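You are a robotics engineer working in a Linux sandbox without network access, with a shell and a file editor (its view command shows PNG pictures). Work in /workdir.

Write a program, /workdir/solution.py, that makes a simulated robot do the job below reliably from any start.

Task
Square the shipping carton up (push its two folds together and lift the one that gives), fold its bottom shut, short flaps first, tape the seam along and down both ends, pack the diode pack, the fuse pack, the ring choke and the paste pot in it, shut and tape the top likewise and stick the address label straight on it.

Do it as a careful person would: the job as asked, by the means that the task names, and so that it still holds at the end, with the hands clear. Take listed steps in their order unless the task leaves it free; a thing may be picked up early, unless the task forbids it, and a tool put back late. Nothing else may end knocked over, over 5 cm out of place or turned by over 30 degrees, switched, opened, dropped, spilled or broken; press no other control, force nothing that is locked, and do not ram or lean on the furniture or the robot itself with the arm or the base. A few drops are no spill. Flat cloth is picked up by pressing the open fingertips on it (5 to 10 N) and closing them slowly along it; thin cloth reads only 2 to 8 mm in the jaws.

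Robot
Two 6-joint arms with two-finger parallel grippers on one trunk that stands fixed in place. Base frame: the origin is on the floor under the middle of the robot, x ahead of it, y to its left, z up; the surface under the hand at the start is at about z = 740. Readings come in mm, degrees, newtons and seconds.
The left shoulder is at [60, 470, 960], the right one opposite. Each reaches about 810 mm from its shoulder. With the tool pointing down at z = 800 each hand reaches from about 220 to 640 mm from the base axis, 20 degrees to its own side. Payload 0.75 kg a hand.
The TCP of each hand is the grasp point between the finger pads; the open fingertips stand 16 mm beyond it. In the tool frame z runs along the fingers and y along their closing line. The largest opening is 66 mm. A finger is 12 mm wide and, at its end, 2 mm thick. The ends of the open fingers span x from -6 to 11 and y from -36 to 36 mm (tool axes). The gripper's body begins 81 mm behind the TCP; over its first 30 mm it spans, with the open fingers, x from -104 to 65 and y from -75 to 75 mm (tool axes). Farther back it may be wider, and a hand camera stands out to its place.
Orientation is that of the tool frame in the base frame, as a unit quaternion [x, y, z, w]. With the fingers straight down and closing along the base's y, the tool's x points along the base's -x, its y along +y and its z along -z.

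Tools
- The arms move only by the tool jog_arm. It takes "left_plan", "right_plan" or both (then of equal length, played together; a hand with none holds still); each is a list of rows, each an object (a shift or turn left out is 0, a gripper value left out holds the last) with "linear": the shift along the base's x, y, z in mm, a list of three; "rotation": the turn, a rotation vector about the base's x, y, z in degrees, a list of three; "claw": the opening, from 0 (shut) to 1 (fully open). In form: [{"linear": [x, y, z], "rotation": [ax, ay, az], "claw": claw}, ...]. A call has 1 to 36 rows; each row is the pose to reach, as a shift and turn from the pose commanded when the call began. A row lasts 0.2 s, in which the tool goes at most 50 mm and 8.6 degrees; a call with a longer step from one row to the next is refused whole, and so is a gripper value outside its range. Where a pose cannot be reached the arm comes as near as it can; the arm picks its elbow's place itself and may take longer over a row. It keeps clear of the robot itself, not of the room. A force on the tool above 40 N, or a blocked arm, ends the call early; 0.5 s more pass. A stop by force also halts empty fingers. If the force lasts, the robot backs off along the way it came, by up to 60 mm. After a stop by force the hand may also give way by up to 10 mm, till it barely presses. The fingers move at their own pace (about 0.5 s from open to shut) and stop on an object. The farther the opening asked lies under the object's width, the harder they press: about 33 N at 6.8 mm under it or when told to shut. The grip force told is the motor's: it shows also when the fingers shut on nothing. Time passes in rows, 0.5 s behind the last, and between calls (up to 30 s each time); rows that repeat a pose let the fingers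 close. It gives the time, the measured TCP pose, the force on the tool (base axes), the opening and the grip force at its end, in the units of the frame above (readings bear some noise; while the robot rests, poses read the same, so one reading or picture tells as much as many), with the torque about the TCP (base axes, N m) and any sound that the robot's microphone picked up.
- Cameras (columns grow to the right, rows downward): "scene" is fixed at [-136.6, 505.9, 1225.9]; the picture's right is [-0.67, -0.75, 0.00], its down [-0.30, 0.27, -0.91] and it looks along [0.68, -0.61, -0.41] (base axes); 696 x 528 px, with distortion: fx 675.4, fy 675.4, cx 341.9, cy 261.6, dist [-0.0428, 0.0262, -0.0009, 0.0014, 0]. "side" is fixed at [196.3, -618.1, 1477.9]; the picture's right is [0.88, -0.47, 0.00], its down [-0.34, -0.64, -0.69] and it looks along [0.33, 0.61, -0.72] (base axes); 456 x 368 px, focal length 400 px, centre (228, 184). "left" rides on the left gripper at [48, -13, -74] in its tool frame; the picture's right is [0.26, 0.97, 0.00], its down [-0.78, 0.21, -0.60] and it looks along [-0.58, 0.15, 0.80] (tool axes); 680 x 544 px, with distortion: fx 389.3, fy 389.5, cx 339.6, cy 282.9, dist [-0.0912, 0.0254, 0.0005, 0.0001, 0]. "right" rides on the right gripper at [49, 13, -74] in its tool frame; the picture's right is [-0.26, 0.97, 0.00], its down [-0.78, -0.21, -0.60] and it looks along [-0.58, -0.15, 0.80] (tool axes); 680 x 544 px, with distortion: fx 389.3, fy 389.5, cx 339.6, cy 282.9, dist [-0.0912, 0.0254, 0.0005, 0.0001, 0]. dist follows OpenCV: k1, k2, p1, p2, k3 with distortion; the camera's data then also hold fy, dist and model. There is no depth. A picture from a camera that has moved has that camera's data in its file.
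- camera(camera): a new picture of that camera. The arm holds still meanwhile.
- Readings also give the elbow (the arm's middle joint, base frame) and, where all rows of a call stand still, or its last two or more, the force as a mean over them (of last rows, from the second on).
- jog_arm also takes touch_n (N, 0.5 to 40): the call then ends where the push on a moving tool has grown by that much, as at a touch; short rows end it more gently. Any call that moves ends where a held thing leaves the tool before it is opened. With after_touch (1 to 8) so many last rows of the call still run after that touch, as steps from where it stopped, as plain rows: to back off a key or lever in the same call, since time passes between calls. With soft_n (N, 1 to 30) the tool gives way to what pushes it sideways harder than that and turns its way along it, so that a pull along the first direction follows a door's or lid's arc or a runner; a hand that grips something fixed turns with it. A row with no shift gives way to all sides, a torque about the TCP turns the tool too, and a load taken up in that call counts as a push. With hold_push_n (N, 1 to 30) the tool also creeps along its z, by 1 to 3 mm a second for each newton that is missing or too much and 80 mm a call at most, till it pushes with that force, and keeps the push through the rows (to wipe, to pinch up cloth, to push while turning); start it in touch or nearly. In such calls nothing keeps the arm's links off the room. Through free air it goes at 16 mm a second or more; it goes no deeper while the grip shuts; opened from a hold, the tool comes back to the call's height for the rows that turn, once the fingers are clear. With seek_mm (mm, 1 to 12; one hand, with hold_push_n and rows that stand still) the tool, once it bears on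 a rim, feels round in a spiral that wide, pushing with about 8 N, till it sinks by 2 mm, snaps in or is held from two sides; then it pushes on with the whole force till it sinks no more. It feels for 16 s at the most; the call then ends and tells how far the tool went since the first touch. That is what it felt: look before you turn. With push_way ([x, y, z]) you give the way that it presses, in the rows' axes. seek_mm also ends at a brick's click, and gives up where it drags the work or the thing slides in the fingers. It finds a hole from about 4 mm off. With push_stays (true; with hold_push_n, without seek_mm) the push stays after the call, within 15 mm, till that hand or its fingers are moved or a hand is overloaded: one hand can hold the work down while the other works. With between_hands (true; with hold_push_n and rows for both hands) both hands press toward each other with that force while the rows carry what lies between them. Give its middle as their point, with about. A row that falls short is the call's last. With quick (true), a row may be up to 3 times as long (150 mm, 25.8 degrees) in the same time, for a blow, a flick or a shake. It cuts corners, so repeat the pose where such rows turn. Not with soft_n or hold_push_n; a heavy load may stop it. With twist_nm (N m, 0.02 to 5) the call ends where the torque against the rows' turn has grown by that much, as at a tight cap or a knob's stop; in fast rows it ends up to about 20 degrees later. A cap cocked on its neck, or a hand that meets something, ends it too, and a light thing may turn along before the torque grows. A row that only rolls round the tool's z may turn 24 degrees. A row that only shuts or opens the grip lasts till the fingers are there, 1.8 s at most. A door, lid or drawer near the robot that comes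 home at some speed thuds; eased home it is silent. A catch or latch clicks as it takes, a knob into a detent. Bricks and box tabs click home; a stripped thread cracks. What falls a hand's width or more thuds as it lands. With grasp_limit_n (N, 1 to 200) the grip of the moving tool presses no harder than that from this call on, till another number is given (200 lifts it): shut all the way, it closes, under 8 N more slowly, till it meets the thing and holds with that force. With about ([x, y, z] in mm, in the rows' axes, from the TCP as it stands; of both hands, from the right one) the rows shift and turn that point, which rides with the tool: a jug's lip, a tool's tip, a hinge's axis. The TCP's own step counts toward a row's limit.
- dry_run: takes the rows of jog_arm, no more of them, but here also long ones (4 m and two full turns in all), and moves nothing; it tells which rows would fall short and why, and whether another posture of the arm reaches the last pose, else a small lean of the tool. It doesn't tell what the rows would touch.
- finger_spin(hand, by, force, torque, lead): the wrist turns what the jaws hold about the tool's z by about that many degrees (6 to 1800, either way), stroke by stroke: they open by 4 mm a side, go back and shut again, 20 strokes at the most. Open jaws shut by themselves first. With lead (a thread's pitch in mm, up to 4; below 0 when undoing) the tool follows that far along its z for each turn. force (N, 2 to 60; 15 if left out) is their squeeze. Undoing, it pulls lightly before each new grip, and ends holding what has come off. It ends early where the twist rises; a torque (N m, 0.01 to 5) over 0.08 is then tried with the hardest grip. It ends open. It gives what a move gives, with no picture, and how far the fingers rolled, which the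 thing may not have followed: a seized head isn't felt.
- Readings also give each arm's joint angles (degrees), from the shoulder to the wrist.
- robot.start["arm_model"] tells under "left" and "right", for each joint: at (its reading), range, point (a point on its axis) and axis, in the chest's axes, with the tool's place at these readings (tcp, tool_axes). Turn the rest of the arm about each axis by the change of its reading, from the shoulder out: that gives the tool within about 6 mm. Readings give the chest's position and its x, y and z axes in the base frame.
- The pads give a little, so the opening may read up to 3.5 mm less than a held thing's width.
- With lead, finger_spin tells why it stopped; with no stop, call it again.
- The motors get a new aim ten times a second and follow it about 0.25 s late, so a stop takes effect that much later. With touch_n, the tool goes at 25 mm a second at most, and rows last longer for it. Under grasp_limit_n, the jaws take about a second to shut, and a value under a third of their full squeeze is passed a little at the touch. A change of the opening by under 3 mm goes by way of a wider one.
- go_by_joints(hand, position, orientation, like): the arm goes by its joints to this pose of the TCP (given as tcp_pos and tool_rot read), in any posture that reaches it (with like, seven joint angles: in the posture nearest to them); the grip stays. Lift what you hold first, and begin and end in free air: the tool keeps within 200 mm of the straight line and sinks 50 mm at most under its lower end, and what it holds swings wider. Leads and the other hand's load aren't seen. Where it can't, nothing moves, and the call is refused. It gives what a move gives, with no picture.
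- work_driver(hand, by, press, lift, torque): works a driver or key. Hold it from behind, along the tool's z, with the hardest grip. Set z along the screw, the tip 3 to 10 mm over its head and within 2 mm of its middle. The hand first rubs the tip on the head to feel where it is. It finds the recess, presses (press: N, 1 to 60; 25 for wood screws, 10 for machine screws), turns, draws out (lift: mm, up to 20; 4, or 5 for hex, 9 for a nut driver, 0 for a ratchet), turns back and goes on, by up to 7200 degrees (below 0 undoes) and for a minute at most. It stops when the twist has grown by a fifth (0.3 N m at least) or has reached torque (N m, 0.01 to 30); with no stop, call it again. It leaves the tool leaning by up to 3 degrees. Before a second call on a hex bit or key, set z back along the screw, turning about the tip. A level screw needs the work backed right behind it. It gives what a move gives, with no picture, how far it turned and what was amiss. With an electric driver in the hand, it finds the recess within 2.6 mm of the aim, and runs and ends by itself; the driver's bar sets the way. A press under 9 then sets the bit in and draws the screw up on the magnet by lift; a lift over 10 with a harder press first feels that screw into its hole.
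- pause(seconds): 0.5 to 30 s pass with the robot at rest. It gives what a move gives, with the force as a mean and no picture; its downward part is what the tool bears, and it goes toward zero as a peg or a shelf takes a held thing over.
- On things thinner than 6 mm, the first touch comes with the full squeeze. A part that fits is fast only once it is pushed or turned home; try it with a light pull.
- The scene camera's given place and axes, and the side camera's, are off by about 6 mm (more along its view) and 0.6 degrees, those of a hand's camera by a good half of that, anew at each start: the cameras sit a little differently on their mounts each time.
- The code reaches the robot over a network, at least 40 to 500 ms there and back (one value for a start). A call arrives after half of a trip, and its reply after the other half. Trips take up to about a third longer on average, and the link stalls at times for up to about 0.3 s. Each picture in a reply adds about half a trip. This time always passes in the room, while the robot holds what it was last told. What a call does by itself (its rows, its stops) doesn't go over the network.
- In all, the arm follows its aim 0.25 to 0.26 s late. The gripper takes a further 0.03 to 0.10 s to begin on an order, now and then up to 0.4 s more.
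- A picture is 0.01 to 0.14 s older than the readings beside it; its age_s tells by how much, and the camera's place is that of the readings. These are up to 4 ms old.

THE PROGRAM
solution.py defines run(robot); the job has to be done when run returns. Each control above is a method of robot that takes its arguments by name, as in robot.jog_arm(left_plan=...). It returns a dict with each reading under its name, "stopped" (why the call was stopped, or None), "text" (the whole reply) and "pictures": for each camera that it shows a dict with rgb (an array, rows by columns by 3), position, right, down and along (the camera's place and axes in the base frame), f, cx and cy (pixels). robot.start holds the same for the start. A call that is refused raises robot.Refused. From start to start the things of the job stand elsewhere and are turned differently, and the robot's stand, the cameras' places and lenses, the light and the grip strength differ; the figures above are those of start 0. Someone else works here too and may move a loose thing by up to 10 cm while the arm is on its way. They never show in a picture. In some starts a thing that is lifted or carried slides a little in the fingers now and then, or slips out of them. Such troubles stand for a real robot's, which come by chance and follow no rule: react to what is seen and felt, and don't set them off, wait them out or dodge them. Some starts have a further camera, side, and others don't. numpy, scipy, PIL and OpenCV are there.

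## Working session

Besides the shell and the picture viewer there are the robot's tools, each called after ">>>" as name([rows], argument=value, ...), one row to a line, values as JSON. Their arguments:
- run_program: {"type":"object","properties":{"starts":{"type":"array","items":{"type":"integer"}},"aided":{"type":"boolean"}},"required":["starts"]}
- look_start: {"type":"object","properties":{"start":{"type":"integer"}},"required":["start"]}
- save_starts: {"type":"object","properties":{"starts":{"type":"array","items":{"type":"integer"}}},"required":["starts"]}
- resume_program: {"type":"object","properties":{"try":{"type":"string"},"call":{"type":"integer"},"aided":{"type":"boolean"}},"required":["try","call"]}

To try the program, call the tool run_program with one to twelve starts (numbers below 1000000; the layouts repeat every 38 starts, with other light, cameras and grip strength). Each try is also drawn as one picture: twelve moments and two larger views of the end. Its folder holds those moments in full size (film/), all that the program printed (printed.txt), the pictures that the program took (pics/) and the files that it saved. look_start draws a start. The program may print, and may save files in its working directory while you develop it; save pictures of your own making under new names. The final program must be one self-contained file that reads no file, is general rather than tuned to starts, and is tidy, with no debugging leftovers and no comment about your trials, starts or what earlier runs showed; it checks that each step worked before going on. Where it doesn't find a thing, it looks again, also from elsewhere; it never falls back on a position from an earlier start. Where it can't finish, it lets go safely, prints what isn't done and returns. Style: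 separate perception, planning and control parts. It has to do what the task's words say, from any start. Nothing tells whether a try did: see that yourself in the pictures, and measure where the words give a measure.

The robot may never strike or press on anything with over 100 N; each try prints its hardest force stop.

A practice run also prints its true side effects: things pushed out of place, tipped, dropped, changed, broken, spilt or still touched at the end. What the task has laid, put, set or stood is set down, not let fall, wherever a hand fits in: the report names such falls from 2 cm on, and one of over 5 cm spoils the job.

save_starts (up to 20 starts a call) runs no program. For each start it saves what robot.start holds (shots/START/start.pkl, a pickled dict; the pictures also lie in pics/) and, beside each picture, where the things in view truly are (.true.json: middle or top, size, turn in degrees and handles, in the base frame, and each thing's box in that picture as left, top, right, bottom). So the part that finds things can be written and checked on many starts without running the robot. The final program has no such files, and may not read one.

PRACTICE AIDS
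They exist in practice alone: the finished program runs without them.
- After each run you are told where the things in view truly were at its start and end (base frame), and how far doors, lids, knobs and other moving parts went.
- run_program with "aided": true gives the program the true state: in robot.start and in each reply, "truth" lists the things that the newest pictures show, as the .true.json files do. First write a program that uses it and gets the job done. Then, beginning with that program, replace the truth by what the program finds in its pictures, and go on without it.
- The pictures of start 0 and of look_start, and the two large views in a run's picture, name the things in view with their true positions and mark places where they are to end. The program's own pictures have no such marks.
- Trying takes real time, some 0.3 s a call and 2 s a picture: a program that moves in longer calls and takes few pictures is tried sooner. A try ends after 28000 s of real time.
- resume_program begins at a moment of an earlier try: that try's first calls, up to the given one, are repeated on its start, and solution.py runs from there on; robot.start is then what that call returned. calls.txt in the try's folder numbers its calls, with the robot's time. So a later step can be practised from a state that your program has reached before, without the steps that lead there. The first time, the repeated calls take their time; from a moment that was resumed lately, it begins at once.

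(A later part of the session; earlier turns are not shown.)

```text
truly, at the start (base frame, mm): shipping carton middle [455.0, -60.0, 742.0], turned -87.0 degrees; diode pack middle [538.0, 130.0, 759.0], turned 94.0 degrees; shipping carton inside top [415.0, -62.0, 813.0], turned -87.0 degrees; fuse pack middle [532.0, 227.0, 760.0], turned 94.0 degrees; ring choke middle [614.0, 132.0, 756.0], turned 94.0 degrees; paste pot middle [608.0, 227.0, 760.0], turned 94.0 degrees; address label middle [348.0, 150.0, 815.0], turned -93.0 degrees; shipping carton back bottom flap middle [381.0, -204.0, 751.0], turned to 0.0 degrees (shut 90.0, open 0.0); shipping carton back wall middle [462.0, -200.0, 751.0], turned to 178.0 degrees (shut 90.0, open 0.0); shipping carton right bottom flap middle [386.0, -234.0, 744.0], turned to -0.0 degrees (shut 90.0, open 0.0); shipping carton front bottom flap middle [373.0, -64.0, 742.0], turned to 0.0 degrees (shut 90.0, open 0.0); label feeder middle [374.0, 149.0, 777.0], turned -93.0 degrees; shipping carton left bottom flap middle [376.0, -34.0, 748.0], turned to 0.0 degrees (shut 90.0, open 0.0); shipping carton right wall middle [463.0, -230.0, 744.0], turned to 2.0 degrees (shut 90.0, open 0.0); shipping carton left wall middle [453.0, -30.0, 748.0], turned to 2.0 degrees (shut 90.0, open 0.0); shipping carton back top flap middle [543.0, -196.0, 751.0], turned to 0.0 degrees (shut 90.0, open 0.0)
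truly, at the end (base frame, mm): shipping carton middle [392.0, -196.0, 787.0], turned 157.0 degrees; diode pack middle [460.0, -117.0, 761.0], turned 68.0 degrees; shipping carton inside top [420.0, -130.0, 748.0], turned 157.0 degrees; fuse pack middle [407.0, -85.0, 761.0], turned 69.0 degrees; ring choke middle [422.0, -170.0, 757.0], turned -67.0 degrees; paste pot middle [368.0, -154.0, 762.0], turned -58.0 degrees; address label middle [425.0, -111.0, 835.0], turned -112.0 degrees; shipping carton front top flap middle [406.0, -163.0, 833.0], turned to 90.1 degrees (shut 90.0, open 0.0); shipping carton left top flap middle [478.0, -156.0, 829.0], turned to 89.8 degrees (shut 90.0, open 0.0); red tape gun middle [486.0, -480.0, 769.0], turned -4.0 degrees; shipping carton right top flap middle [357.0, -101.0, 829.0], turned to 89.8 degrees (shut 90.0, open 0.0); label feeder middle [362.0, 153.0, 777.0], turned -93.0 degrees; shipping carton back top flap middle [429.0, -94.0, 833.0], turned to 90.2 degrees (shut 90.0, open 0.0); shipping carton front bottom flap middle [406.0, -163.0, 742.0], turned to 90.0 degrees (shut 90.0, open 0.0); shipping carton left wall middle [511.0, -168.0, 787.0], turned to 87.4 degrees (shut 90.0, open 0.0); shipping carton right wall middle [324.0, -88.0, 787.0], turned to 87.4 degrees (shut 90.0, open 0.0)
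truly, parts that move: shipping carton back bottom flap turns from 90 (shut) to 0 (open) degrees: 0 at the start, -0.9 to 90.5 on the way, 90 at the end; shipping carton back wall turns from 90 (shut) to 0 (open) degrees: 178 at the start, 45 to 178 on the way, 92.6 at the end; shipping carton right bottom flap turns from 90 (shut) to 0 (open) degrees: -0 at the start, -0 to 126.3 on the way, 89.7 at the end; shipping carton front bottom flap turns from 90 (shut) to 0 (open) degrees: 0 at the start, -0.5 to 90.4 on the way, 90 at the end; shipping carton left bottom flap turns from 90 (shut) to 0 (open) degrees: 0 at the start, 0 to 124.8 on the way, 89.7 at the end; shipping carton right wall turns from 90 (shut) to 0 (open) degrees: 2 at the start, 2 to 135 on the way, 87.4 at the end; shipping carton left wall turns from 90 (shut) to 0 (open) degrees: 2 at the start, 2 to 92.1 on the way, 87.4 at the end; shipping carton back top flap turns from 90 (shut) to 0 (open) degrees: 0 at the start, -1.5 to 90.4 on the way, 90.2 at the end
stopped in row 5 (left hand): the held thing left the tool; the commanded pose is now the measured one
stopped in row 5 (left hand): the held thing left the tool; the commanded pose is now the measured one
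The carton is packed, taped and labelled.

start 1168: the program ran to its end; ended at 2114 s after 919 calls; force stops 0; side effects: none; picture: runs/079_start1168/film.png
truly, at the start (base frame, mm): shipping carton middle [430.0, -131.0, 742.0], turned -82.0 degrees; diode pack middle [564.0, 171.0, 759.0], turned 82.0 degrees; shipping carton inside top [391.0, -136.0, 813.0], turned -82.0 degrees; fuse pack middle [577.0, 267.0, 760.0], turned 82.0 degrees; ring choke middle [638.0, 157.0, 756.0], turned 82.0 degrees; paste pot middle [652.0, 251.0, 760.0], turned 82.0 degrees; address label middle [373.0, 101.0, 815.0], turned -96.0 degrees; shipping carton left bottom flap middle [349.0, -111.0, 748.0], turned to 0.0 degrees (shut 90.0, open 0.0); label feeder middle [399.0, 98.0, 777.0], turned -96.0 degrees; shipping carton front bottom flap middle [350.0, -142.0, 742.0], turned to 0.0 degrees (shut 90.0, open 0.0); shipping carton left wall middle [426.0, -101.0, 748.0], turned to 2.0 degrees (shut 90.0, open 0.0); shipping carton back bottom flap middle [369.0, -280.0, 751.0], turned to 0.0 degrees (shut 90.0, open 0.0); shipping carton left top flap middle [503.0, -90.0, 748.0], turned to 0.0 degrees (shut 90.0, open 0.0); shipping carton back wall middle [449.0, -269.0, 751.0], turned to 178.0 degrees (shut 90.0, open 0.0); shipping carton front top flap middle [511.0, -120.0, 742.0], turned to 0.0 degrees (shut 90.0, open 0.0); shipping carton right bottom flap middle [377.0, -310.0, 744.0], turned to -0.0 degrees (shut 90.0, open 0.0)
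truly, at the end (base frame, mm): shipping carton middle [383.0, -203.0, 787.0], turned 155.0 degrees; diode pack middle [452.0, -129.0, 761.0], turned 60.0 degrees; shipping carton inside top [414.0, -138.0, 748.0], turned 155.0 degrees; fuse pack middle [401.0, -93.0, 761.0], turned 68.0 degrees; ring choke middle [407.0, -184.0, 757.0], turned -58.0 degrees; paste pot middle [358.0, -146.0, 770.0], turned -32.0 degrees; address label middle [420.0, -116.0, 835.0], turned -114.0 degrees; shipping carton front top flap middle [398.0, -171.0, 833.0], turned to 90.1 degrees (shut 90.0, open 0.0); red tape gun middle [433.0, -516.0, 769.0], turned -11.0 degrees; shipping carton left top flap middle [470.0, -167.0, 829.0], turned to 89.9 degrees (shut 90.0, open 0.0); shipping carton right top flap middle [352.0, -108.0, 829.0], turned to 89.9 degrees (shut 90.0, open 0.0); shipping carton back top flap middle [423.0, -103.0, 833.0], turned to 90.2 degrees (shut 90.0, open 0.0); shipping carton front bottom flap middle [398.0, -171.0, 742.0], turned to 90.0 degrees (shut 90.0, open 0.0); shipping carton left wall middle [503.0, -180.0, 787.0], turned to 87.3 degrees (shut 90.0, open 0.0); shipping carton right wall middle [319.0, -94.0, 787.0], turned to 87.3 degrees (shut 90.0, open 0.0); label feeder middle [388.0, 106.0, 777.0], turned -99.0 degrees
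truly, parts that move: shipping carton left bottom flap turns from 90 (shut) to 0 (open) degrees: 0 at the start, 0 to 118 on the way, 89.7 at the end; shipping carton front bottom flap turns from 90 (shut) to 0 (open) degrees: 0 at the start, -3.1 to 90.4 on the way, 90 at the end; shipping carton left wall turns from 90 (shut) to 0 (open) degrees: 2 at the start, 2 to 135 on the way, 87.3 at the end; shipping carton back bottom flap turns from 90 (shut) to 0 (open) degrees: 0 at the start, -4.2 to 90.5 on the way, 90 at the end; shipping carton left top flap turns from 90 (shut) to 0 (open) degrees: 0 at the start, 0 to 131.3 on the way, 89.9 at the end; shipping carton back wall turns from 90 (shut) to 0 (open) degrees: 178 at the start, 45 to 178 on the way, 92.7 at the end; shipping carton front top flap turns from 90 (shut) to 0 (open) degrees: 0 at the start, -0.4 to 90.4 on the way, 90.1 at the end; shipping carton right bottom flap turns from 90 (shut) to 0 (open) degrees: -0 at the start, -0 to 126.3 on the way, 89.7 at the end
The carton is packed, taped and labelled.

start 1171: the program ran to its end; ended at 2013 s after 879 calls; force stops 0; side effects: none; picture: runs/079_start1171/film.png
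truly, at the start (base frame, mm): shipping carton middle [397.0, -101.0, 742.0], turned -93.0 degrees; diode pack middle [513.0, 246.0, 759.0], turned 2.0 degrees; shipping carton inside top [358.0, -99.0, 813.0], turned -93.0 degrees; fuse pack middle [610.0, 249.0, 760.0], turned 2.0 degrees; ring choke middle [512.0, 169.0, 756.0], turned 2.0 degrees; paste pot middle [607.0, 173.0, 760.0], turned 2.0 degrees; address label middle [314.0, 200.0, 815.0], turned -90.0 degrees; shipping carton left bottom flap middle [321.0, -67.0, 748.0], turned to 0.0 degrees (shut 90.0, open 0.0); shipping carton front bottom flap middle [316.0, -97.0, 742.0], turned to 0.0 degrees (shut 90.0, open 0.0); shipping carton left wall middle [399.0, -71.0, 748.0], turned to 2.0 degrees (shut 90.0, open 0.0); shipping carton left top flap middle [476.0, -74.0, 748.0], turned to 0.0 degrees (shut 90.0, open 0.0); shipping carton back bottom flap middle [310.0, -237.0, 751.0], turned to 0.0 degrees (shut 90.0, open 0.0); shipping carton front top flap middle [479.0, -104.0, 742.0], turned to 0.0 degrees (shut 90.0, open 0.0); label feeder middle [340.0, 200.0, 777.0], turned -90.0 degrees; shipping carton back wall middle [391.0, -240.0, 751.0], turned to 178.0 degrees (shut 90.0, open 0.0); shipping carton right bottom flap middle [312.0, -267.0, 744.0], turned to -0.0 degrees (shut 90.0, open 0.0)
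truly, at the end (base frame, mm): shipping carton middle [393.0, -203.0, 787.0], turned 158.0 degrees; diode pack middle [448.0, -116.0, 760.0], turned -109.0 degrees; shipping carton inside top [419.0, -136.0, 748.0], turned 158.0 degrees; fuse pack middle [395.0, -91.0, 762.0], turned -111.0 degrees; ring choke middle [419.0, -185.0, 757.0], turned -116.0 degrees; paste pot middle [365.0, -165.0, 762.0], turned 163.0 degrees; address label middle [426.0, -116.0, 835.0], turned -111.0 degrees; shipping carton front top flap middle [406.0, -170.0, 833.0], turned to 90.1 degrees (shut 90.0, open 0.0); red tape gun middle [445.0, -432.0, 769.0], turned 0.0 degrees; label feeder middle [340.0, 200.0, 777.0], turned -90.0 degrees; shipping carton left top flap middle [478.0, -161.0, 829.0], turned to 89.7 degrees (shut 90.0, open 0.0); shipping carton right top flap middle [356.0, -109.0, 829.0], turned to 89.7 degrees (shut 90.0, open 0.0); shipping carton back top flap middle [427.0, -100.0, 833.0], turned to 90.1 degrees (shut 90.0, open 0.0); shipping carton front bottom flap middle [406.0, -170.0, 742.0], turned to 90.0 degrees (shut 90.0, open 0.0); shipping carton left wall middle [511.0, -173.0, 787.0], turned to 87.5 degrees (shut 90.0, open 0.0); shipping carton right wall middle [322.0, -97.0, 787.0], turned to 87.5 degrees (shut 90.0, open 0.0)
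truly, parts that move: shipping carton left bottom flap turns from 90 (shut) to 0 (open) degrees: 0 at the start, 0 to 117.5 on the way, 89.7 at the end; shipping carton front bottom flap turns from 90 (shut) to 0 (open) degrees: 0 at the start, -3.7 to 90.4 on the way, 90 at the end; shipping carton left wall turns from 90 (shut) to 0 (open) degrees: 2 at the start, 2 to 135 on the way, 87.5 at the end; shipping carton left top flap turns from 90 (shut) to 0 (open) degrees: 0 at the start, 0 to 131.2 on the way, 89.7 at the end; shipping carton back bottom flap turns from 90 (shut) to 0 (open) degrees: 0 at the start, -4.6 to 90.6 on the way, 90 at the end; shipping carton front top flap turns from 90 (shut) to 0 (open) degrees: 0 at the start, -1.5 to 90.4 on the way, 90.1 at the end; shipping carton back wall turns from 90 (shut) to 0 (open) degrees: 178 at the start, 45 to 178 on the way, 92.5 at the end; shipping carton right bottom flap turns from 90 (shut) to 0 (open) degrees: -0 at the start, -1.3 to 125.6 on the way, 89.7 at the end
the fold did not give
The carton is packed, taped and labelled.

start 1174: the program crashed; ended at 1102 s after 470 calls; force stops 0; side effects: none; picture: runs/079_start1174/film.png
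truly, at the start (base frame, mm): shipping carton middle [498.0, -49.0, 742.0], turned -99.0 degrees; diode pack middle [668.0, 223.0, 759.0], turned -170.0 degrees; shipping carton inside top [459.0, -43.0, 813.0], turned -99.0 degrees; fuse pack middle [573.0, 206.0, 760.0], turned -170.0 degrees; ring choke middle [658.0, 298.0, 756.0], turned -170.0 degrees; paste pot middle [564.0, 282.0, 760.0], turned -170.0 degrees; address label middle [364.0, 209.0, 815.0], turned -61.0 degrees; label feeder middle [386.0, 221.0, 777.0], turned -61.0 degrees; shipping carton front bottom flap middle [418.0, -36.0, 742.0], turned to 0.0 degrees (shut 90.0, open 0.0); shipping carton left bottom flap middle [426.0, -7.0, 748.0], turned to 0.0 degrees (shut 90.0, open 0.0); shipping carton back bottom flap middle [395.0, -174.0, 751.0], turned to 0.0 degrees (shut 90.0, open 0.0); shipping carton right bottom flap middle [394.0, -205.0, 744.0], turned to -0.0 degrees (shut 90.0, open 0.0); shipping carton left wall middle [503.0, -19.0, 748.0], turned to 2.0 degrees (shut 90.0, open 0.0); shipping carton back wall middle [476.0, -187.0, 751.0], turned to 178.0 degrees (shut 90.0, open 0.0); shipping carton right wall middle [471.0, -217.0, 744.0], turned to 2.0 degrees (shut 90.0, open 0.0); shipping carton left top flap middle [579.0, -32.0, 748.0], turned to 0.0 degrees (shut 90.0, open 0.0)
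truly, at the end (base frame, mm): shipping carton middle [417.0, -62.0, 856.0], turned -61.0 degrees; diode pack middle [668.0, 223.0, 759.0], turned -170.0 degrees; shipping carton inside top [479.0, -27.0, 896.0], turned -61.0 degrees; fuse pack middle [573.0, 206.0, 760.0], turned -170.0 degrees; ring choke middle [658.0, 298.0, 756.0], turned -170.0 degrees; paste pot middle [564.0, 282.0, 760.0], turned -170.0 degrees; address label middle [364.0, 209.0, 815.0], turned -61.0 degrees; shipping carton left bottom flap middle [440.0, 15.0, 929.0], turned to 29.0 degrees (shut 90.0, open 0.0); shipping carton front bottom flap middle [408.0, -67.0, 936.0], turned to -16.8 degrees (shut 90.0, open 0.0); shipping carton right bottom flap middle [537.0, -146.0, 934.0], turned to 0.2 degrees (shut 90.0, open 0.0); shipping carton left wall middle [439.0, 32.0, 856.0], turned to 63.7 degrees (shut 90.0, open 0.0); shipping carton back bottom flap middle [561.0, -52.0, 938.0], turned to -1.4 degrees (shut 90.0, open 0.0); shipping carton right wall middle [537.0, -146.0, 856.0], turned to 63.7 degrees (shut 90.0, open 0.0); shipping carton left top flap middle [439.0, 32.0, 779.0], turned to -0.0 degrees (shut 90.0, open 0.0); shipping carton back wall middle [560.0, -53.0, 856.0], turned to 116.3 degrees (shut 90.0, open 0.0); label feeder middle [386.0, 221.0, 777.0], turned -61.0 degrees
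truly, parts that move: shipping carton front bottom flap turns from 90 (shut) to 0 (open) degrees: 0 at the start, -33.4 to 1.1 on the way, -16.8 at the end; shipping carton left bottom flap turns from 90 (shut) to 0 (open) degrees: 0 at the start, -1 to 52.3 on the way, 29 at the end; shipping carton back bottom flap turns from 90 (shut) to 0 (open) degrees: 0 at the start, -4.5 to 0 on the way, -1.4 at the end; shipping carton right bottom flap turns from 90 (shut) to 0 (open) degrees: -0 at the start, -3.2 to 14.6 on the way, 0.2 at the end; shipping carton left wall turns from 90 (shut) to 0 (open) degrees: 2 at the start, 2 to 135 on the way, 63.7 at the end; shipping carton back wall turns from 90 (shut) to 0 (open) degrees: 178 at the start, 45 to 178 on the way, 116.3 at the end; shipping carton right wall turns from 90 (shut) to 0 (open) degrees: 2 at the start, 2 to 135 on the way, 63.7 at the end; shipping carton left top flap turns from 90 (shut) to 0 (open) degrees: 0 at the start, 0 to 0 on the way, -0 at the end
a short flap sprang back
a short flap sprang back
a short flap sprang back
a short flap sprang back
a short flap sprang back
Traceback (most recent call last):
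  File "solution.py", line 3149, in run
    job.attempt(stage)
    ~~~~~~~~~~~^^^^^^^
  File "solution.py", line 2311, in attempt
    return stage()
  File "solution.py", line 2666, in fold_short_flaps
    carton = self.unskew()
  File "solution.py", line 2659, in unskew
    self.draw(*unskewing(scene, scene.carton))
               ~~~~~~~~~^^^^^^^^^^^^^^^^^^^^^
  File "solution.py", line 1571, in unskewing
    options.append((min(plan_pinch(scene, [carton, goal], (index,)).score, passage(scene, [carton, goal]), ENOUGH), index, goal))
                        ~~~~~~~~~~^^^^^^^^^^^^^^^^^^^^^^^^^^^^^^^^^
  File "solution.py", line 1562, in plan_pinch
    return max((plan_hands(scene, [(carton,) for carton in way], way, Wish(hand, tool, options, 30)) for hand in HANDS[::-1]),
  File "solution.py", line 1562, in <genexpr>
    return max((plan_hands(scene, [(carton,) for carton in way], way, Wish(hand, tool, options, 30)) for hand in HANDS[::-1]),
                ~~~~~~~~~~^^^^^^^^^^^^^^^^^^^^^^^^^^^^^^^^^^^^^^^^^^^^^^^^^^^^^^^^^^^^^^^^^^^^^^^^^^
  File "solution.py", line 1177, in plan_hands
    return Plan(score, {rest.hand: functools.partial(rest.tool, rest.options[0][1]) for rest in wishes} | plan.tools)
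                                                                ~~~~~~~~~~~~^^^
IndexError: list index out of range
```

View /workdir/runs/079_start1174/film.png

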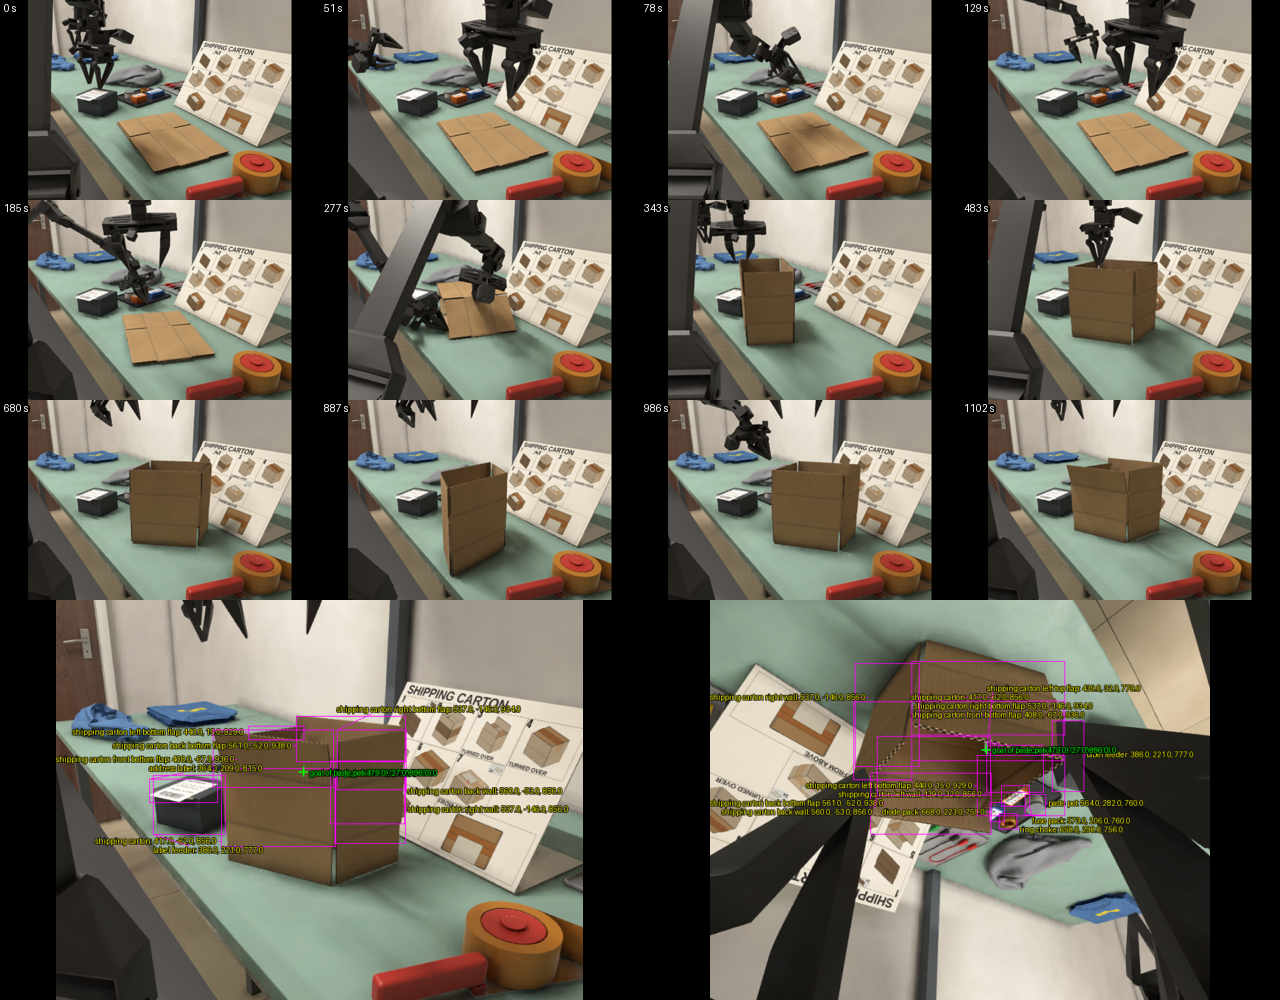

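View /workdir/runs/079_start1141/film.png

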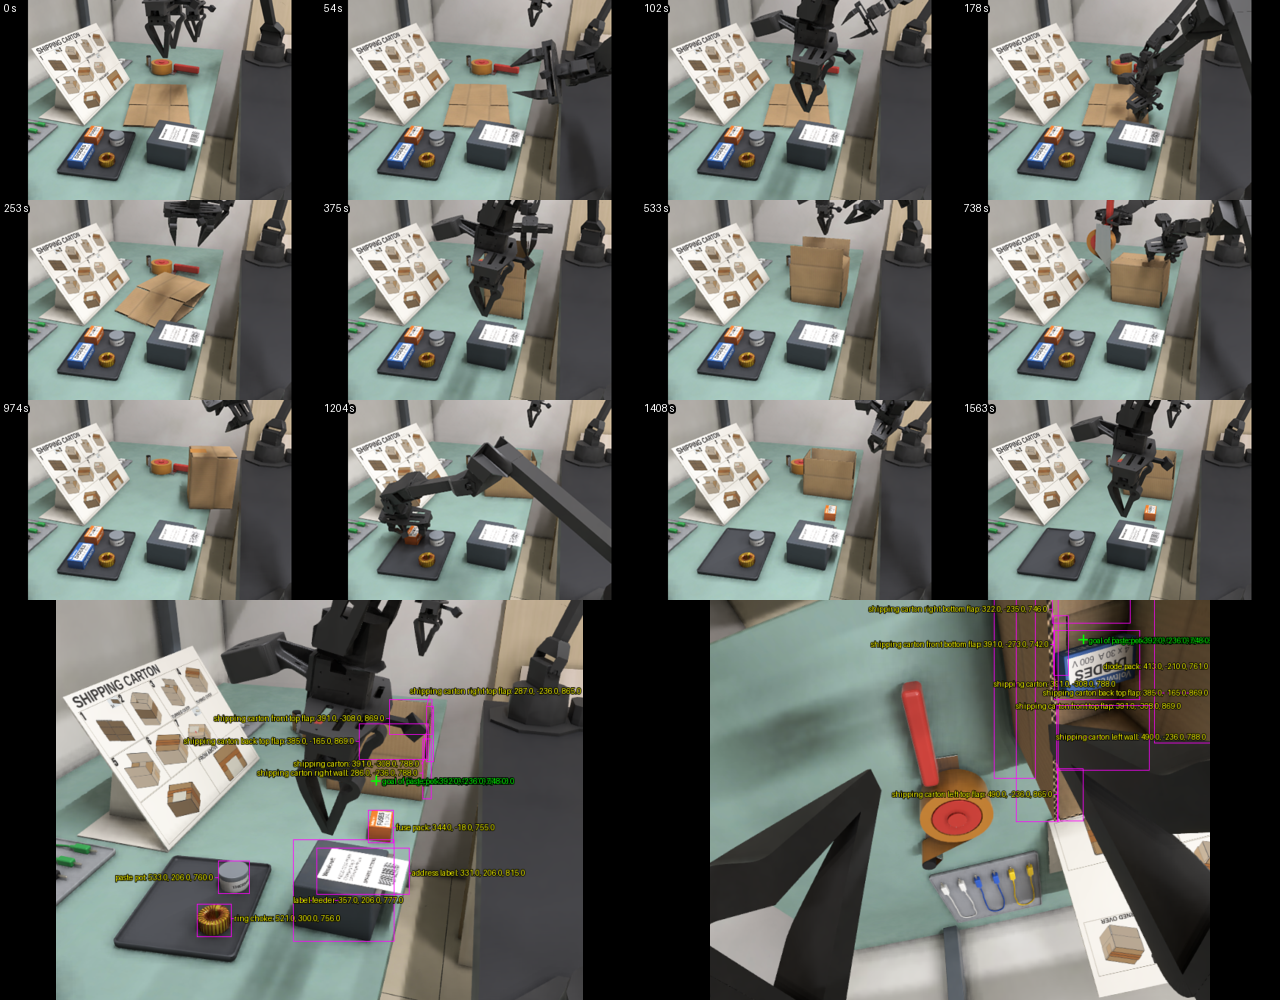

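```bash
cd /workdir; sed -n 2650,2715p solution.py; sed -n 1150,1180p solution.py; sed -n 1545,1576p solution.py; grep -n "def fetch_good" solution.py
```

```text
        raise Trouble('the carton did not turn over')

    # ---- Folding

    def unskew(self):
        """The bench's friction can hold the standing carton askew, and its flaps would then jam."""
        scene = self.scene
        for tolerated in (5, 7):
            if abs(scene.carton.skew - 90) > tolerated:
                self.draw(*unskewing(scene, scene.carton))
                self.eyes.see_carton()
        return scene.carton

    def fold_short_flaps(self):
        rig, scene = self.rig, self.scene
        self.bring(short_flap_scores, grid((380, 430, 480), (-60, -120, -180), (-90, -70, -110)))
        carton = self.unskew()
        plan = plan_short_flaps(scene, carton)
        if plan.score <= GRAZING:
            raise Trouble('the short flaps are out of reach')
        self.approach(plan.poses(0, 20), dict.fromkeys(HANDS, 0))
        rig.move(step=6, **plan.poses(0, 0))
        self.eyes.other_states = (carton, *(carton.moved(0 * Z, swing).skewed(90 - swing) for swing in (-35, 35)))
        for first, last, force in ((0, 30, 2), (30, 60, 3), (60, 90, 4), (90, 120, 4), (120, 142.5, 4)):
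            rig.move(pushes={hand: -force * carton.flap(SHORT_FLAP[hand], last)[:3, 0] for hand in HANDS},
                     **plan.ways([(angle, 0) for angle in np.arange(first + 7.5, last + 1, 7.5)]))
        rig.wait(12)
        rig.move(pushes=dict.fromkeys(HANDS, NO_PUSH), **plan.ways([(angle, 0) for angle in np.arange(135, 59, -7.5)]))
        scene.carton = replace(carton.skewed(90), up=(73, 73, 0, 0))
        self.leave(*HANDS, back=60)
        self.eyes.see_carton(flaps=(0, 1))
        if min(scene.carton.up[:2]) < 10:
            raise Trouble('a short flap sprang back')
        scene.carton = replace(scene.carton, up=(73, 73, 0, 0))

    def fold_long_flap(self, hand, tool, forces, bracing):
        """Folds the hand's long flap flat, while the other hand bears down with the force bracing."""
        rig, carton, first = self.rig, self.scene.carton, 0
        rig.move(step=6, **{hand: tool(0)})
        for last, force in forces:
            normal = carton.flap(LONG_FLAP[hand], last)[:3, 0]
            rig.move(pushes={hand: -force * normal, OTHER[hand]: force * normal * (1, 1, 0) - bracing * Z},
                     **{hand: [tool(angle) for angle in np.arange(first + 7.5, last + 1, 7.5)], OTHER[hand]: rig[OTHER[hand]].goal})
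            if apart(rig[hand].tool, rig[hand].goal)[0] > 20:
                raise Trouble('a long flap jams')
            first = last
        rig.stay(3, pushes={hand: -16 * Z})
        if uppermost(rig[hand].tool, rig[hand].gap) > carton.top + 12:
            raise Trouble('a long flap does not go down')

    def wedge_short_flaps(self, spread):
        """The right fingers spread between the edges of the short flaps and take them down."""
        rig, arm = self.rig, self.rig['right']
        rig.move(step=12, hold=1, right=spread(47))
        rig.settle('right')
        rig.stay(3, gaps={'right': 54})
        for height, force in ((40, 7), (33, 10), (27, 10), (23, 10), (22, 14), (22, 18), (19, 18), (15, 18), (12, 18)):
            rig.move(step=3, hold=1, gaps={'right': min(arm.gap + 6, 54)}, pushes={'right': -force * Z}, right=spread(height))
            tip = apply(inverse(self.scene.carton.frame) @ arm.tool, FINGERTIP)[2]
            if tip + wedge_depth(LENGTH - 2 * FLAP, arm.gap) < SHORT_HINGE - 0.5:
                return rig.move(hold=1, pushes={'right': -6 * Z}, right=spread(tip))
        raise Trouble('the short flaps do not go down')

    def fold_long_flaps(self):
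        rig, scene = self.rig, self.scene
        if min(scene.carton.up[2:]) < 32:

    def ways(self, samples):
        return {hand: [tool(*sample) for sample in samples] for hand, tool in self.tools.items()}


@dataclass
class Wish:
    """One hand's part in a step: its pose as tool(value, *sample), and the values to choose from."""
    hand: str
    tool: object
    options: list
    gap: float = 0
    elbow: float = FREE_ELBOW
    load: np.ndarray = field(default_factory=lambda: NO_BALLS)
    standoff: float = STANDOFF


def plan_hands(scene, samples, cartons, *wishes, touched=('carton', 'table')):
    """Chooses for one hand after the other. cartons holds the carton's state at each sample, or is None."""
    fixed = scene.only(*(name for name in touched if name != 'carton' and name not in scene.goods))
    near = [fixed + (carton.blocks() if carton else []) for carton in cartons or [None] * len(samples)]
    plan, other = Plan(AMPLE, {}), None
    for wish in wishes:
        reach = Reach(wish.hand, scene.blocks(*touched), near, wish.gap, wish.load, wish.elbow, other)
        score, plan.tools[wish.hand] = reach.best(wish.tool, samples, wish.options, wish.standoff)
        plan.score = min(plan.score, score)
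        if score < -20:
            return Plan(score, {rest.hand: functools.partial(rest.tool, rest.options[0][1]) for rest in wishes} | plan.tools)
        balls = np.vstack([finger_balls(round(wish.gap)), wish.load, body_balls(wish.hand)])
        other = [arm_balls(wish.hand, joints, balls) for joints in postures(wish.hand, plan.ways(samples)[wish.hand])]
    return plan

@functools.cache
def pinches(index):
    """Grips on the edge of a flap, in its frame, each with a cost."""
    return [(abs(along) / 20 + abs(slant) / 15, pose(rot_x(slant) @ axes_from(-Z, side * Y), (BOARD / 2, along, FLAP - 15)))
            for along in ((0,) if index < 2 else (0, -40, 40)) for slant in (0, -18, 18, -35, 35, -50, 50) for side in (-1, 1)]


def plan_pinch(scene, way, flaps=range(4)):
    """One hand holds one of the flaps that stand straight out, and leads the carton along the way."""
    start = way[0]

    def tool(grip, carton):
        return carton.frame @ grip

    options = [(cost + 2 * (index < 2), inverse(start.frame) @ start.flap(index, 0) @ grip) for index in flaps
               if abs(start.up[index]) < 15 and start.flap(index, 0)[2, 3] > scene.table + 40 for cost, grip in pinches(index)]
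    return max((plan_hands(scene, [(carton,) for carton in way], way, Wish(hand, tool, options, 30)) for hand in HANDS[::-1]),
               key=lambda plan: plan.score)


def unskewing(scene, carton):
    """A goal for the carton and a flap to lead it by, such that this wall comes level with the opposite one."""
    walls, options = [wall for wall, _, _ in carton.walls()], []
    for index, wall in enumerate(walls):
        goal = carton.moved(wall[:3, 1] * (inverse(wall) @ walls[index ^ 1])[1, 3], 0)
        options.append((min(plan_pinch(scene, [carton, goal], (index,)).score, passage(scene, [carton, goal]), ENOUGH), index, goal))
    _, index, goal = max(options)
    return goal, (index,)


def best_way(scene, start, goal):
3045:    def fetch_good(self, name):
```

```bash
cd /workdir; awk '/# ---- Packing/{f=1} f&&/# ---- (The l|L)abel/{exit} f' prog/f_job.py; grep -n "    def find\b" -A45 prog/f_job.py;  grep -n "    def take\b" -A32 prog/f_job.py
```

```text
    # ---- Packing

    def close(self, hand, name, grip):
        """Shuts the jaws on a thing, which from then on rides with the hand."""
        arm = self.rig[hand]
        self.rig.stay(5, gaps={hand: 0})
        arm.hold(name, grip)
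        if not holds(arm):
            arm.release()
            self.rig.stay(3, gaps={hand: FULL_GAP})
            raise Trouble(f'the fingers missed the {name}')
        self.scene.take(name)

    @staticmethod
    def check_hold(arm):
        if not holds(arm):
            raise Trouble(f'the {arm.held[0]} slipped from the fingers')

    def find_good(self, hand, name):
        """Looks for the good where it was, on the tray or on the bench."""
        scene = self.scene
        frame = scene.goods[name]
        for reach in (125, 30):
            frame[2, 3] = scene.floor_at(frame[:3, 3])
            frame, _ = self.eyes.find(name, frame, (hand,), reach, distance=240, wanted=1)
            if scene.floor_at(frame[:3, 3]) == frame[2, 3]:
                break
        scene.goods[name] = frame

    def take(self, hand, name, grips):
        rig, scene = self.rig, self.scene
        plan, grip = plan_taking(scene, hand, name, scene.goods[name], grips)
        if plan.score < GRAZING:
            raise Trouble(f'the {name} is out of reach')
        tool = plan.tools[hand]
        rig.travel(hand, backed(tool(0), 55), taking_gap(name), hold=2)
        if self.wary:
            self.eyes.confirm(hand, name, scene.goods[name])
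        rig.settle(hand)
        rig.move(step=10, hold=1, **{hand: tool(0)})
        rig.settle(hand)
        self.close(hand, name, grip)
        rig.move(step=12, **{hand: tool(50)})
        self.check_hold(rig[hand])

    def set_aside(self, hand):
        """Sets the held thing down where both hands can reach it."""
        rig, scene, arm = self.rig, self.scene, self.rig[hand]
        name, grip = arm.held
        plan = plan_handover(scene, name, [(0, grip)], hand)
        if plan.score < 0:
            raise Trouble(f'there is no room to set the {name} down')
        tool = plan.tools[hand]
        rig.travel(hand, tool(50))
        rig.move(step=8, hold=2, **{hand: tool(-2)})
        self.check_hold(arm)
        rig.stay(4, gaps={hand: taking_gap(name)})
        arm.release()
        scene.lose(name, tool(0) @ inverse(grip))
        self.leave(hand, back=55)

    def fetch_good(self, name):
        """Gets the good into the right hand, by way of the left one if it lies too far off."""
        rig, scene, grips = self.rig, self.scene, [(0, packing_grip(name))]
        if not rig['left'].held:
            self.bring(functools.partial(packing_scores, names=list(scene.goods)), grid((400, 460, 520), (-220, -280, -340), (0, -45, -90)))
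            if plan_taking(scene, 'right', name, scene.goods[name], grips)[0].score < 5:
                self.rest('right')
                self.find_good('left', name)
                self.take('left', name, handover_grips(scene, name))
        if rig['left'].held:
            self.set_aside('left')
        self.rest('left')
        self.find_good('right', name)
        self.take('right', name, grips)

    def put_in(self, name):
        rig, arm = self.rig, self.rig['right']
        plan = plan_placing(self.scene, self.scene.carton, name)
        if plan.score < 0:
            self.set_aside('right')
            raise Trouble('the hand cannot reach into the carton')
        tool = plan.tools['right']
        rig.travel('right', tool(170), hold=2)
        if self.wary:
            self.eyes.confirm_carton('right')
        rig.settle('right')
        rig.move(step=12, hold=1, right=tool(36))
        rig.move(step=6, turning=3, hold=2, right=[tool(16), tool(0)])
        self.check_hold(arm)
        rig.stay(4, gaps={'right': GOODS[name][1] + 7})
        arm.release()
        rig.move(step=12, turning=4, right=[tool(16), tool(36), tool(170)])

    def pack(self, name):
        rig, scene = self.rig, self.scene
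        if name in scene.goods and scene.carton.covers(scene.goods[name][:3, 3]):
            scene.take(name)
        if name in scene.goods or rig['left'].held:
            self.fetch_good(name)
        if rig['right'].held:
            self.put_in(name)
        self.eyes.see_carton(('right',))
        if not self.eyes.see_inside(name):
            scene.lose(name, shifted(scene.carton.frame, 150 * Y))
            raise Trouble(f'the {name} is not in the carton')

41:    def find(self, name, near, hands, reach=130, swing=180, rise=0, distance=340, wanted=2, side=0, others=()):
42-        """The frame of a rigid thing, and the views that showed it; others holds other ways in which it may rest."""
43-        views = []
44-        for (aside, far), hand in zip(VIEWPOINTS, itertools.cycle(hands)):
45-            views += self.look(hand, apply(near, LOOKS[name].centre), side + aside, 66, distance * far)
46-            frame, quality = locate(views[-2:], name, near, reach, swing, rise)
47-            if others and quality <= LOOKS[name].good_fit:
48-                frame, quality = max((locate(views[-2:], name, other, swing=60) for other in others), key=lambda found: found[1])
49-            if quality > LOOKS[name].good_fit:
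50-                if len(views) >= wanted:
51-                    return frame, views
52-                near = frame
53-        raise Trouble(f'the {name} was not found')
54-
55-    def confirm(self, hand, name, frame):
56-        """Looks once more from where the hand stands, just before it takes the thing."""
57-        found, quality = locate([self.rig.picture(hand)], name, frame, 0)
58-        distance, angle = apart(*(place @ pose(None, LOOKS[name].centre) for place in (found, frame)))
59-        if quality < 0.6 * LOOKS[name].good_fit or distance > 9 or angle > 15:
60-            raise Moved(f'the {name} is not where it was seen')
61-
62-    def see_carton(self, hands=HANDS, flaps=()):
63-        """Finds the carton anew; returns the views."""
64-        scene = self.scene
65-        for swing, far in VIEWPOINTS[:4]:
66-            views = [view for hand in hands for view in self.look(hand, scene.carton.middle, swing, 52, 420 * far)]
67-            fits = [locate_carton(views, state, flaps) for state in (scene.carton, *self.other_states)]
68-            carton, quality = max(fits, key=lambda found: found[1])
69-            if quality > GOOD_FIT:
70-                scene.carton, self.other_states = carton, ()
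71-                return views
72-        raise Trouble('the carton was not found')
73-
74-    def see_inside(self, name):
75-        """Whether a look from above shows the good in its place in the carton, or more on its floor than the last look did."""
76-        carton = self.scene.carton
77-        views = self.look('right', carton.middle, 0, 90, 280, steady=True)
78-        if not views:
79-            raise Trouble('the camera cannot look into the carton')
80-        slot, floor = (share_of(views, other_than_board, apply(carton.frame, patch(middle, half, GOODS[name][2] - SHORT_HINGE)))
81-                       for middle, half in ((SLOTS[name], (18, 18)), ((0, 0), (80, 56))))
82-        inside = slot > 0.3 or floor > self.filled + 0.03
83-        self.filled = floor if inside else self.filled
84-        return inside
85-
86-    def confirm_carton(self, *hands):
822:    def take(self, hand, name, grips):
823-        rig, scene = self.rig, self.scene
824-        plan, grip = plan_taking(scene, hand, name, scene.goods[name], grips)
825-        if plan.score < GRAZING:
826-            raise Trouble(f'the {name} is out of reach')
827-        tool = plan.tools[hand]
828-        rig.travel(hand, backed(tool(0), 55), taking_gap(name), hold=2)
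829-        if self.wary:
830-            self.eyes.confirm(hand, name, scene.goods[name])
831-        rig.settle(hand)
832-        rig.move(step=10, hold=1, **{hand: tool(0)})
833-        rig.settle(hand)
834-        self.close(hand, name, grip)
835-        rig.move(step=12, **{hand: tool(50)})
836-        self.check_hold(rig[hand])
837-
838-    def set_aside(self, hand):
839-        """Sets the held thing down where both hands can reach it."""
840-        rig, scene, arm = self.rig, self.scene, self.rig[hand]
841-        name, grip = arm.held
842-        plan = plan_handover(scene, name, [(0, grip)], hand)
843-        if plan.score < 0:
844-            raise Trouble(f'there is no room to set the {name} down')
845-        tool = plan.tools[hand]
846-        rig.travel(hand, tool(50))
847-        rig.move(step=8, hold=2, **{hand: tool(-2)})
848-        self.check_hold(arm)
849-        rig.stay(4, gaps={hand: taking_gap(name)})
850-        arm.release()
851-        scene.lose(name, tool(0) @ inverse(grip))
852-        self.leave(hand, back=55)
853-
854-    def fetch_good(self, name):
```

```bash
cd /workdir; ls runs/079_start1141 runs/079_start1141/pics | tail -32 | tr '\n' ' '; echo; ls runs/079_start1141/pics | wc -l; ls runs/079_start1174/pics | wc -l; ls runs/079_start1174/film; sed -n 150,200p runs/079_start1174/calls.txt | cut -c1-200; grep -n "def plan_short_flaps" -A32 prog/d_stages.py; grep -n "def plan_handover" -B1 -A22 prog/d_stages.py; grep -n "^def locate(" -A32 prog/c_perception.py; grep -n "def recover" -A42 prog/f_job.py; grep -n "^VIEWPOINTS" prog/*.py; grep -n "fuse pack" prog/*.py
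```

```text
627_right.json 627_right.png 629_right.json 629_right.png 633_left.json 633_left.png 636_right.json 636_right.png 639_right.json 639_right.png 641_right.json 641_right.png 643_right.json 643_right.png 645_right.json 645_right.png 647_right.json 647_right.png 651_left.json 651_left.png 653_right.json 653_right.png 656_right.json 656_right.png 658_right.json 658_right.png 660_right.json 660_right.png 662_right.json 662_right.png 664_right.json 664_right.png 
314
244
00_0s.png
01_51s.png
02_78s.png
03_129s.png
04_185s.png
05_277s.png
06_343s.png
07_483s.png
08_680s.png
09_887s.png
10_986s.png
11_1102s.png
150 377.5 s jog_arm
151 379.1 s jog_arm
152 380.7 s jog_arm
153 382.2 s jog_arm
154 383.5 s jog_arm
155 396.3 s pause
156 399.2 s jog_arm
157 400.7 s jog_arm
158 404.5 s jog_arm
159 404.7 s camera
160 409.9 s jog_arm
161 410.2 s camera
162 412.1 s jog_arm
163 413.5 s jog_arm
164 415.1 s jog_arm
165 415.3 s camera
166 416.7 s jog_arm
167 416.9 s camera
168 424.1 s jog_arm
169 429.0 s jog_arm
170 429.2 s camera
171 430.9 s jog_arm
172 432.7 s jog_arm
173 434.8 s jog_arm
174 436.2 s jog_arm
175 437.7 s jog_arm
176 439.0 s jog_arm
177 442.4 s jog_arm
178 442.6 s camera
179 447.9 s jog_arm
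180 448.1 s camera
181 451.6 s jog_arm
182 456.5 s jog_arm
183 456.8 s camera
184 458.5 s jog_arm
185 460.2 s jog_arm
186 462.4 s jog_arm
187 463.7 s jog_arm
188 465.2 s jog_arm
189 466.6 s jog_arm
190 470.0 s jog_arm
191 470.2 s camera
192 475.3 s jog_arm
193 475.5 s camera
194 478.9 s jog_arm
195 483.2 s jog_arm
196 483.4 s camera
197 485.2 s jog_arm
198 486.9 s jog_arm
199 489.1 s jog_arm
200 490.4 s jog_arm
498:def plan_short_flaps(scene, carton):
499-    """A flap springs back by two fifths of its fold, so both are folded well into the carton."""
500-    samples = [(0, 20), (0, 0), (45, 0), (90, 0), (130, 0), (60, 0)]
501-    cartons = [replace(carton, up=(angle, angle, 0, 0)) for angle, _ in samples]
502-    return plan_hands(scene, samples, cartons, *(Wish(hand, on_flap(carton, SHORT_FLAP[hand]), folding_stances()) for hand in HANDS))
503-
504-
505-def short_flap_scores(scene, carton):
506-    yield room_score(scene, carton)
507-    yield apply(inverse(scene.edge), carton.points())[:, 0].min() * 0.6     # the near flap would drop over the bench's edge
508-    yield plan_short_flaps(scene, carton).score
509-
510-
511-def astride_hinge(carton, index):
512-    """Open jaws, one above the other: the upper fingertip folds the flap, and the lower one ends up bracing the wall."""
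513-    level = carton.walls()[index][0][:3, :3]
514-    hinged = functools.cache(functools.partial(carton.flap, index))
515-
516-    def tool(stance, angle, out, *_):
517-        flap, span = hinged(angle), -np.sign(stance[2, 1]) * FULL_GAP * stance[:, 1]
518-        radius = min((span[0] - BOARD * (1 - cos(angle)) - 1) / max(sin(angle), 0.1), 50)
519-        return shifted(touching(level @ stance, apply(flap, (BOARD + out, 0, radius)), flap[:3, 0]), level @ span / 2)
520-    return tool
521-
522-
523-def plan_first_long_flap(scene, carton):
524-    """The right fingers, spread, hold both short flaps down while the left hand folds its long flap."""
525-    def spreader(stance, angle, out, height):
526-        return carton.frame @ with_tip_at(stance, np.array([0, -20 - sin(8) * max(height - 47, 0), height]))
527-
528-    samples = [(0, 20, 130), (0, 0, 22), (45, 0, 22), (90, 0, 22), (90, 0, 130)]
529-    return plan_hands(scene, samples, None, Wish('right', spreader, stances((-90,), (8,), (180,)), 50, standoff=0),
530-                      Wish('left', astride_hinge(carton, LONG_FLAP['left']), stances((10, -5, 25), (44, 38, 50), (-90, 90)), FULL_GAP))
732-
733:def plan_handover(scene, name, grips, hand='left'):
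734-    """Where a hand sets a thing down; the tool takes a height above that place."""
735-    def tool(value, height):
736-        return shifted(value, height * Z)
737-
738-    options = [(cost + extra, frame @ turned @ grip) for cost, frame in handover_spots(scene, name) for extra, grip in grips
739-               for turned in (WORLD, flat_pose(0, 0, 0, 180))[:1 + (hand == 'right' or name == 'label')]]
740-    if not options:
741-        return Plan(-99, {})
742-    return plan_hands(scene, [(0,), (50,)], None, Wish(hand, tool, options, FULL_GAP), touched=('table',))
743-
744-
745-def handover_grips(scene, name):
746-    """The left hand's grips on a good, each with a cost that also tells how well it can then be set down."""
747-    grips = [grip_of(name, lean, roll, 4 if name == 'ring choke' else 8) for lean in (18, 26, 34, 42, 50, 57) for roll in (0, 180)]
748-    scores = [plan_handover(scene, name, [(0, grip)]).score for grip in grips]
749-    return [(max(ENOUGH - score, 0) + index / 4, grip) for index, (score, grip) in enumerate(zip(scores, grips)) if score > 0]
750-
751-
752-def packing_grip(name):
753-    """High on the good and toward its outer end, so that the gripper's body just passes over the long flap."""
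754-    return grip_of(name, PACKING_LEAN, 0, 6 if name == 'ring choke' else 13, abs(SLOTS[name][1]) - 43)
755-
365:def locate(views, name, near, reach=130, swing=180, rise=0):
366-    """The frame of a rigid thing and how well it fits; with rise its height is measured too."""
367-    if not views:
368-        return near, -1.0
369-    looks, centre = LOOKS[name].centred(), pose(None, LOOKS[name].centre)
370-    start = search(views, looks, near @ centre, reach, swing) if reach else near @ centre
371-    values, quality = fit(views, looks.colour, lambda v: [apply(nudged(start, v), part) for part in looks.parts],
372-                          (6, 6, 4 * (looks.period > 10), rise), 5)
373-    return nudged(start, values) @ inverse(centre), quality
374-
375-
376-def giving_way(views, middle):
377-    """The flat carton's frame with x toward the fold that gives: the slots of its upper side lie nearer the other."""
378-    def light(along):
379-        slot = [(along, side * across, 11) for side in (-1, 1) for across in range(55, 111, 2)]
380-        lines = [np.concatenate([seen_values(view, view.light, apply(middle, np.add(slot, shift * X))) for view in views])
381-                 for shift in range(-6, 7)]
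382-        return min(line.mean() if len(line) > 10 else np.nan for line in lines)
383-    return middle @ flat_pose(0, 0, 0, 180) if light(30) < light(-30) - 0.25 else middle
384-
385-
386-def locate_carton(views, carton, flaps=()):
387-    """The carton as the views show it, and how well it fits; the named up flaps are measured too."""
388-    def changed(start, values):
389-        return replace(start, frame=nudged(start.frame, values[:3]),
390-                       up=tuple(np.clip(start.up + values[4:], -60, 92).tolist())).skewed(start.skew + values[3])
391-
392-    def fitted(start, steps, rounds):
393-        values, quality = fit(views, board_colour, lambda v: [corners(solid) for solid in changed(start, v).blocks()], steps, rounds)
394-        return changed(start, values), quality
395-
396-    rough, _ = fitted(carton, (32, 32, 8, 0, 0, 0, 0, 0), 3)
397-    return fitted(rough, (4, 4, 2, 8 * carton.loose, *(44 * (k in flaps) for k in range(4))), 5)
174:    def recover(self):
175-        self.withdraw()
176-        carton = self.scene.carton
177-        if carton is not None and self.scene.gun is not None:
178-            self.eyes.see_carton(flaps=(2, 3) if carton.standing else ())
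179-
180-    def give_up(self):
181-        """Sets down what the hands hold, puts the feeder back and takes the hands away, as far as each can be done."""
182-        def empty_hands():
183-            for hand in HANDS:
184-                if self.rig[hand].held and self.rig[hand].held[0] != 'gun':
185-                    self.set_aside(hand)
186-            if self.gun_home is not None:
187-                self.return_gun()
188-
189-        for step in (self.withdraw, empty_hands, self.restore_feeder, self.withdraw, functools.partial(self.rest, *HANDS)):
190-            with contextlib.suppress(Trouble, self.rig.robot.Refused):
191-                step()
192-
193-    # ---- Getting to know the room
194-
195-    def calibrate(self):
196-        rig, views = self.rig, {hand: [] for hand in HANDS}
197-        self.rest('right')
198-        for hand in HANDS:
199-            for posture in CALIBRATION_POSTURES[hand]:
200-                rig.travel(hand, posture + rig.rng.uniform(-1, 1, 6) * (3, 0, 0, 6, 6, 12) * (self.tries > 0), hold=3)
201-                views[hand].append(rig.picture(hand))
202-            self.rest(hand)
203-        found, spots, doubt = calibrate(views['left'] + views['right'])
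204-        if doubt > 0.6:
205-            raise Trouble('the pictures do not agree')
206-        self.scene.card = find_card(spots, self.scene.table)
207-        for hand in HANDS:
208-            rig[hand].recalibrate(*found[hand], table_tint(views[hand]))
209-
210-    def find_feeder(self, reach=120):
211-        """Finds the feeder by its label, or by its own outline once that is gone; returns the views."""
212-        scene = self.scene
213-        if scene.label is None:
214-            scene.feeder, views = self.eyes.find('feeder', scene.feeder, ('left',), 40, 20, distance=380)
215-        else:
216-            scene.label, views = self.eyes.find('label', scene.label, ('left',), reach, 50, 3, 300)
prog/f_job.py:14:VIEWPOINTS = ((0, 1), (35, 0.9), (-35, 1.25), (10, 1.6), (60, 1.1))    # swing round the thing, and share of the distance
prog/b_models.py:207:GOODS = {'diode pack': np.array([80, 45, 28.0]), 'fuse pack': np.array([60, 40, 30.0]),
prog/c_perception.py:276:LOOKS = {'diode pack': pack_looks('diode pack', DIODE_TINT, (-0.08, 0.4)), 'fuse pack': pack_looks('fuse pack', FUSE_TINT, FUSE_TINT),
prog/d_stages.py:685:SLOTS = {'diode pack': (32, 26), 'ring choke': (22, -43), 'fuse pack': (-32, 36), 'paste pot': (-37, -43)}
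```

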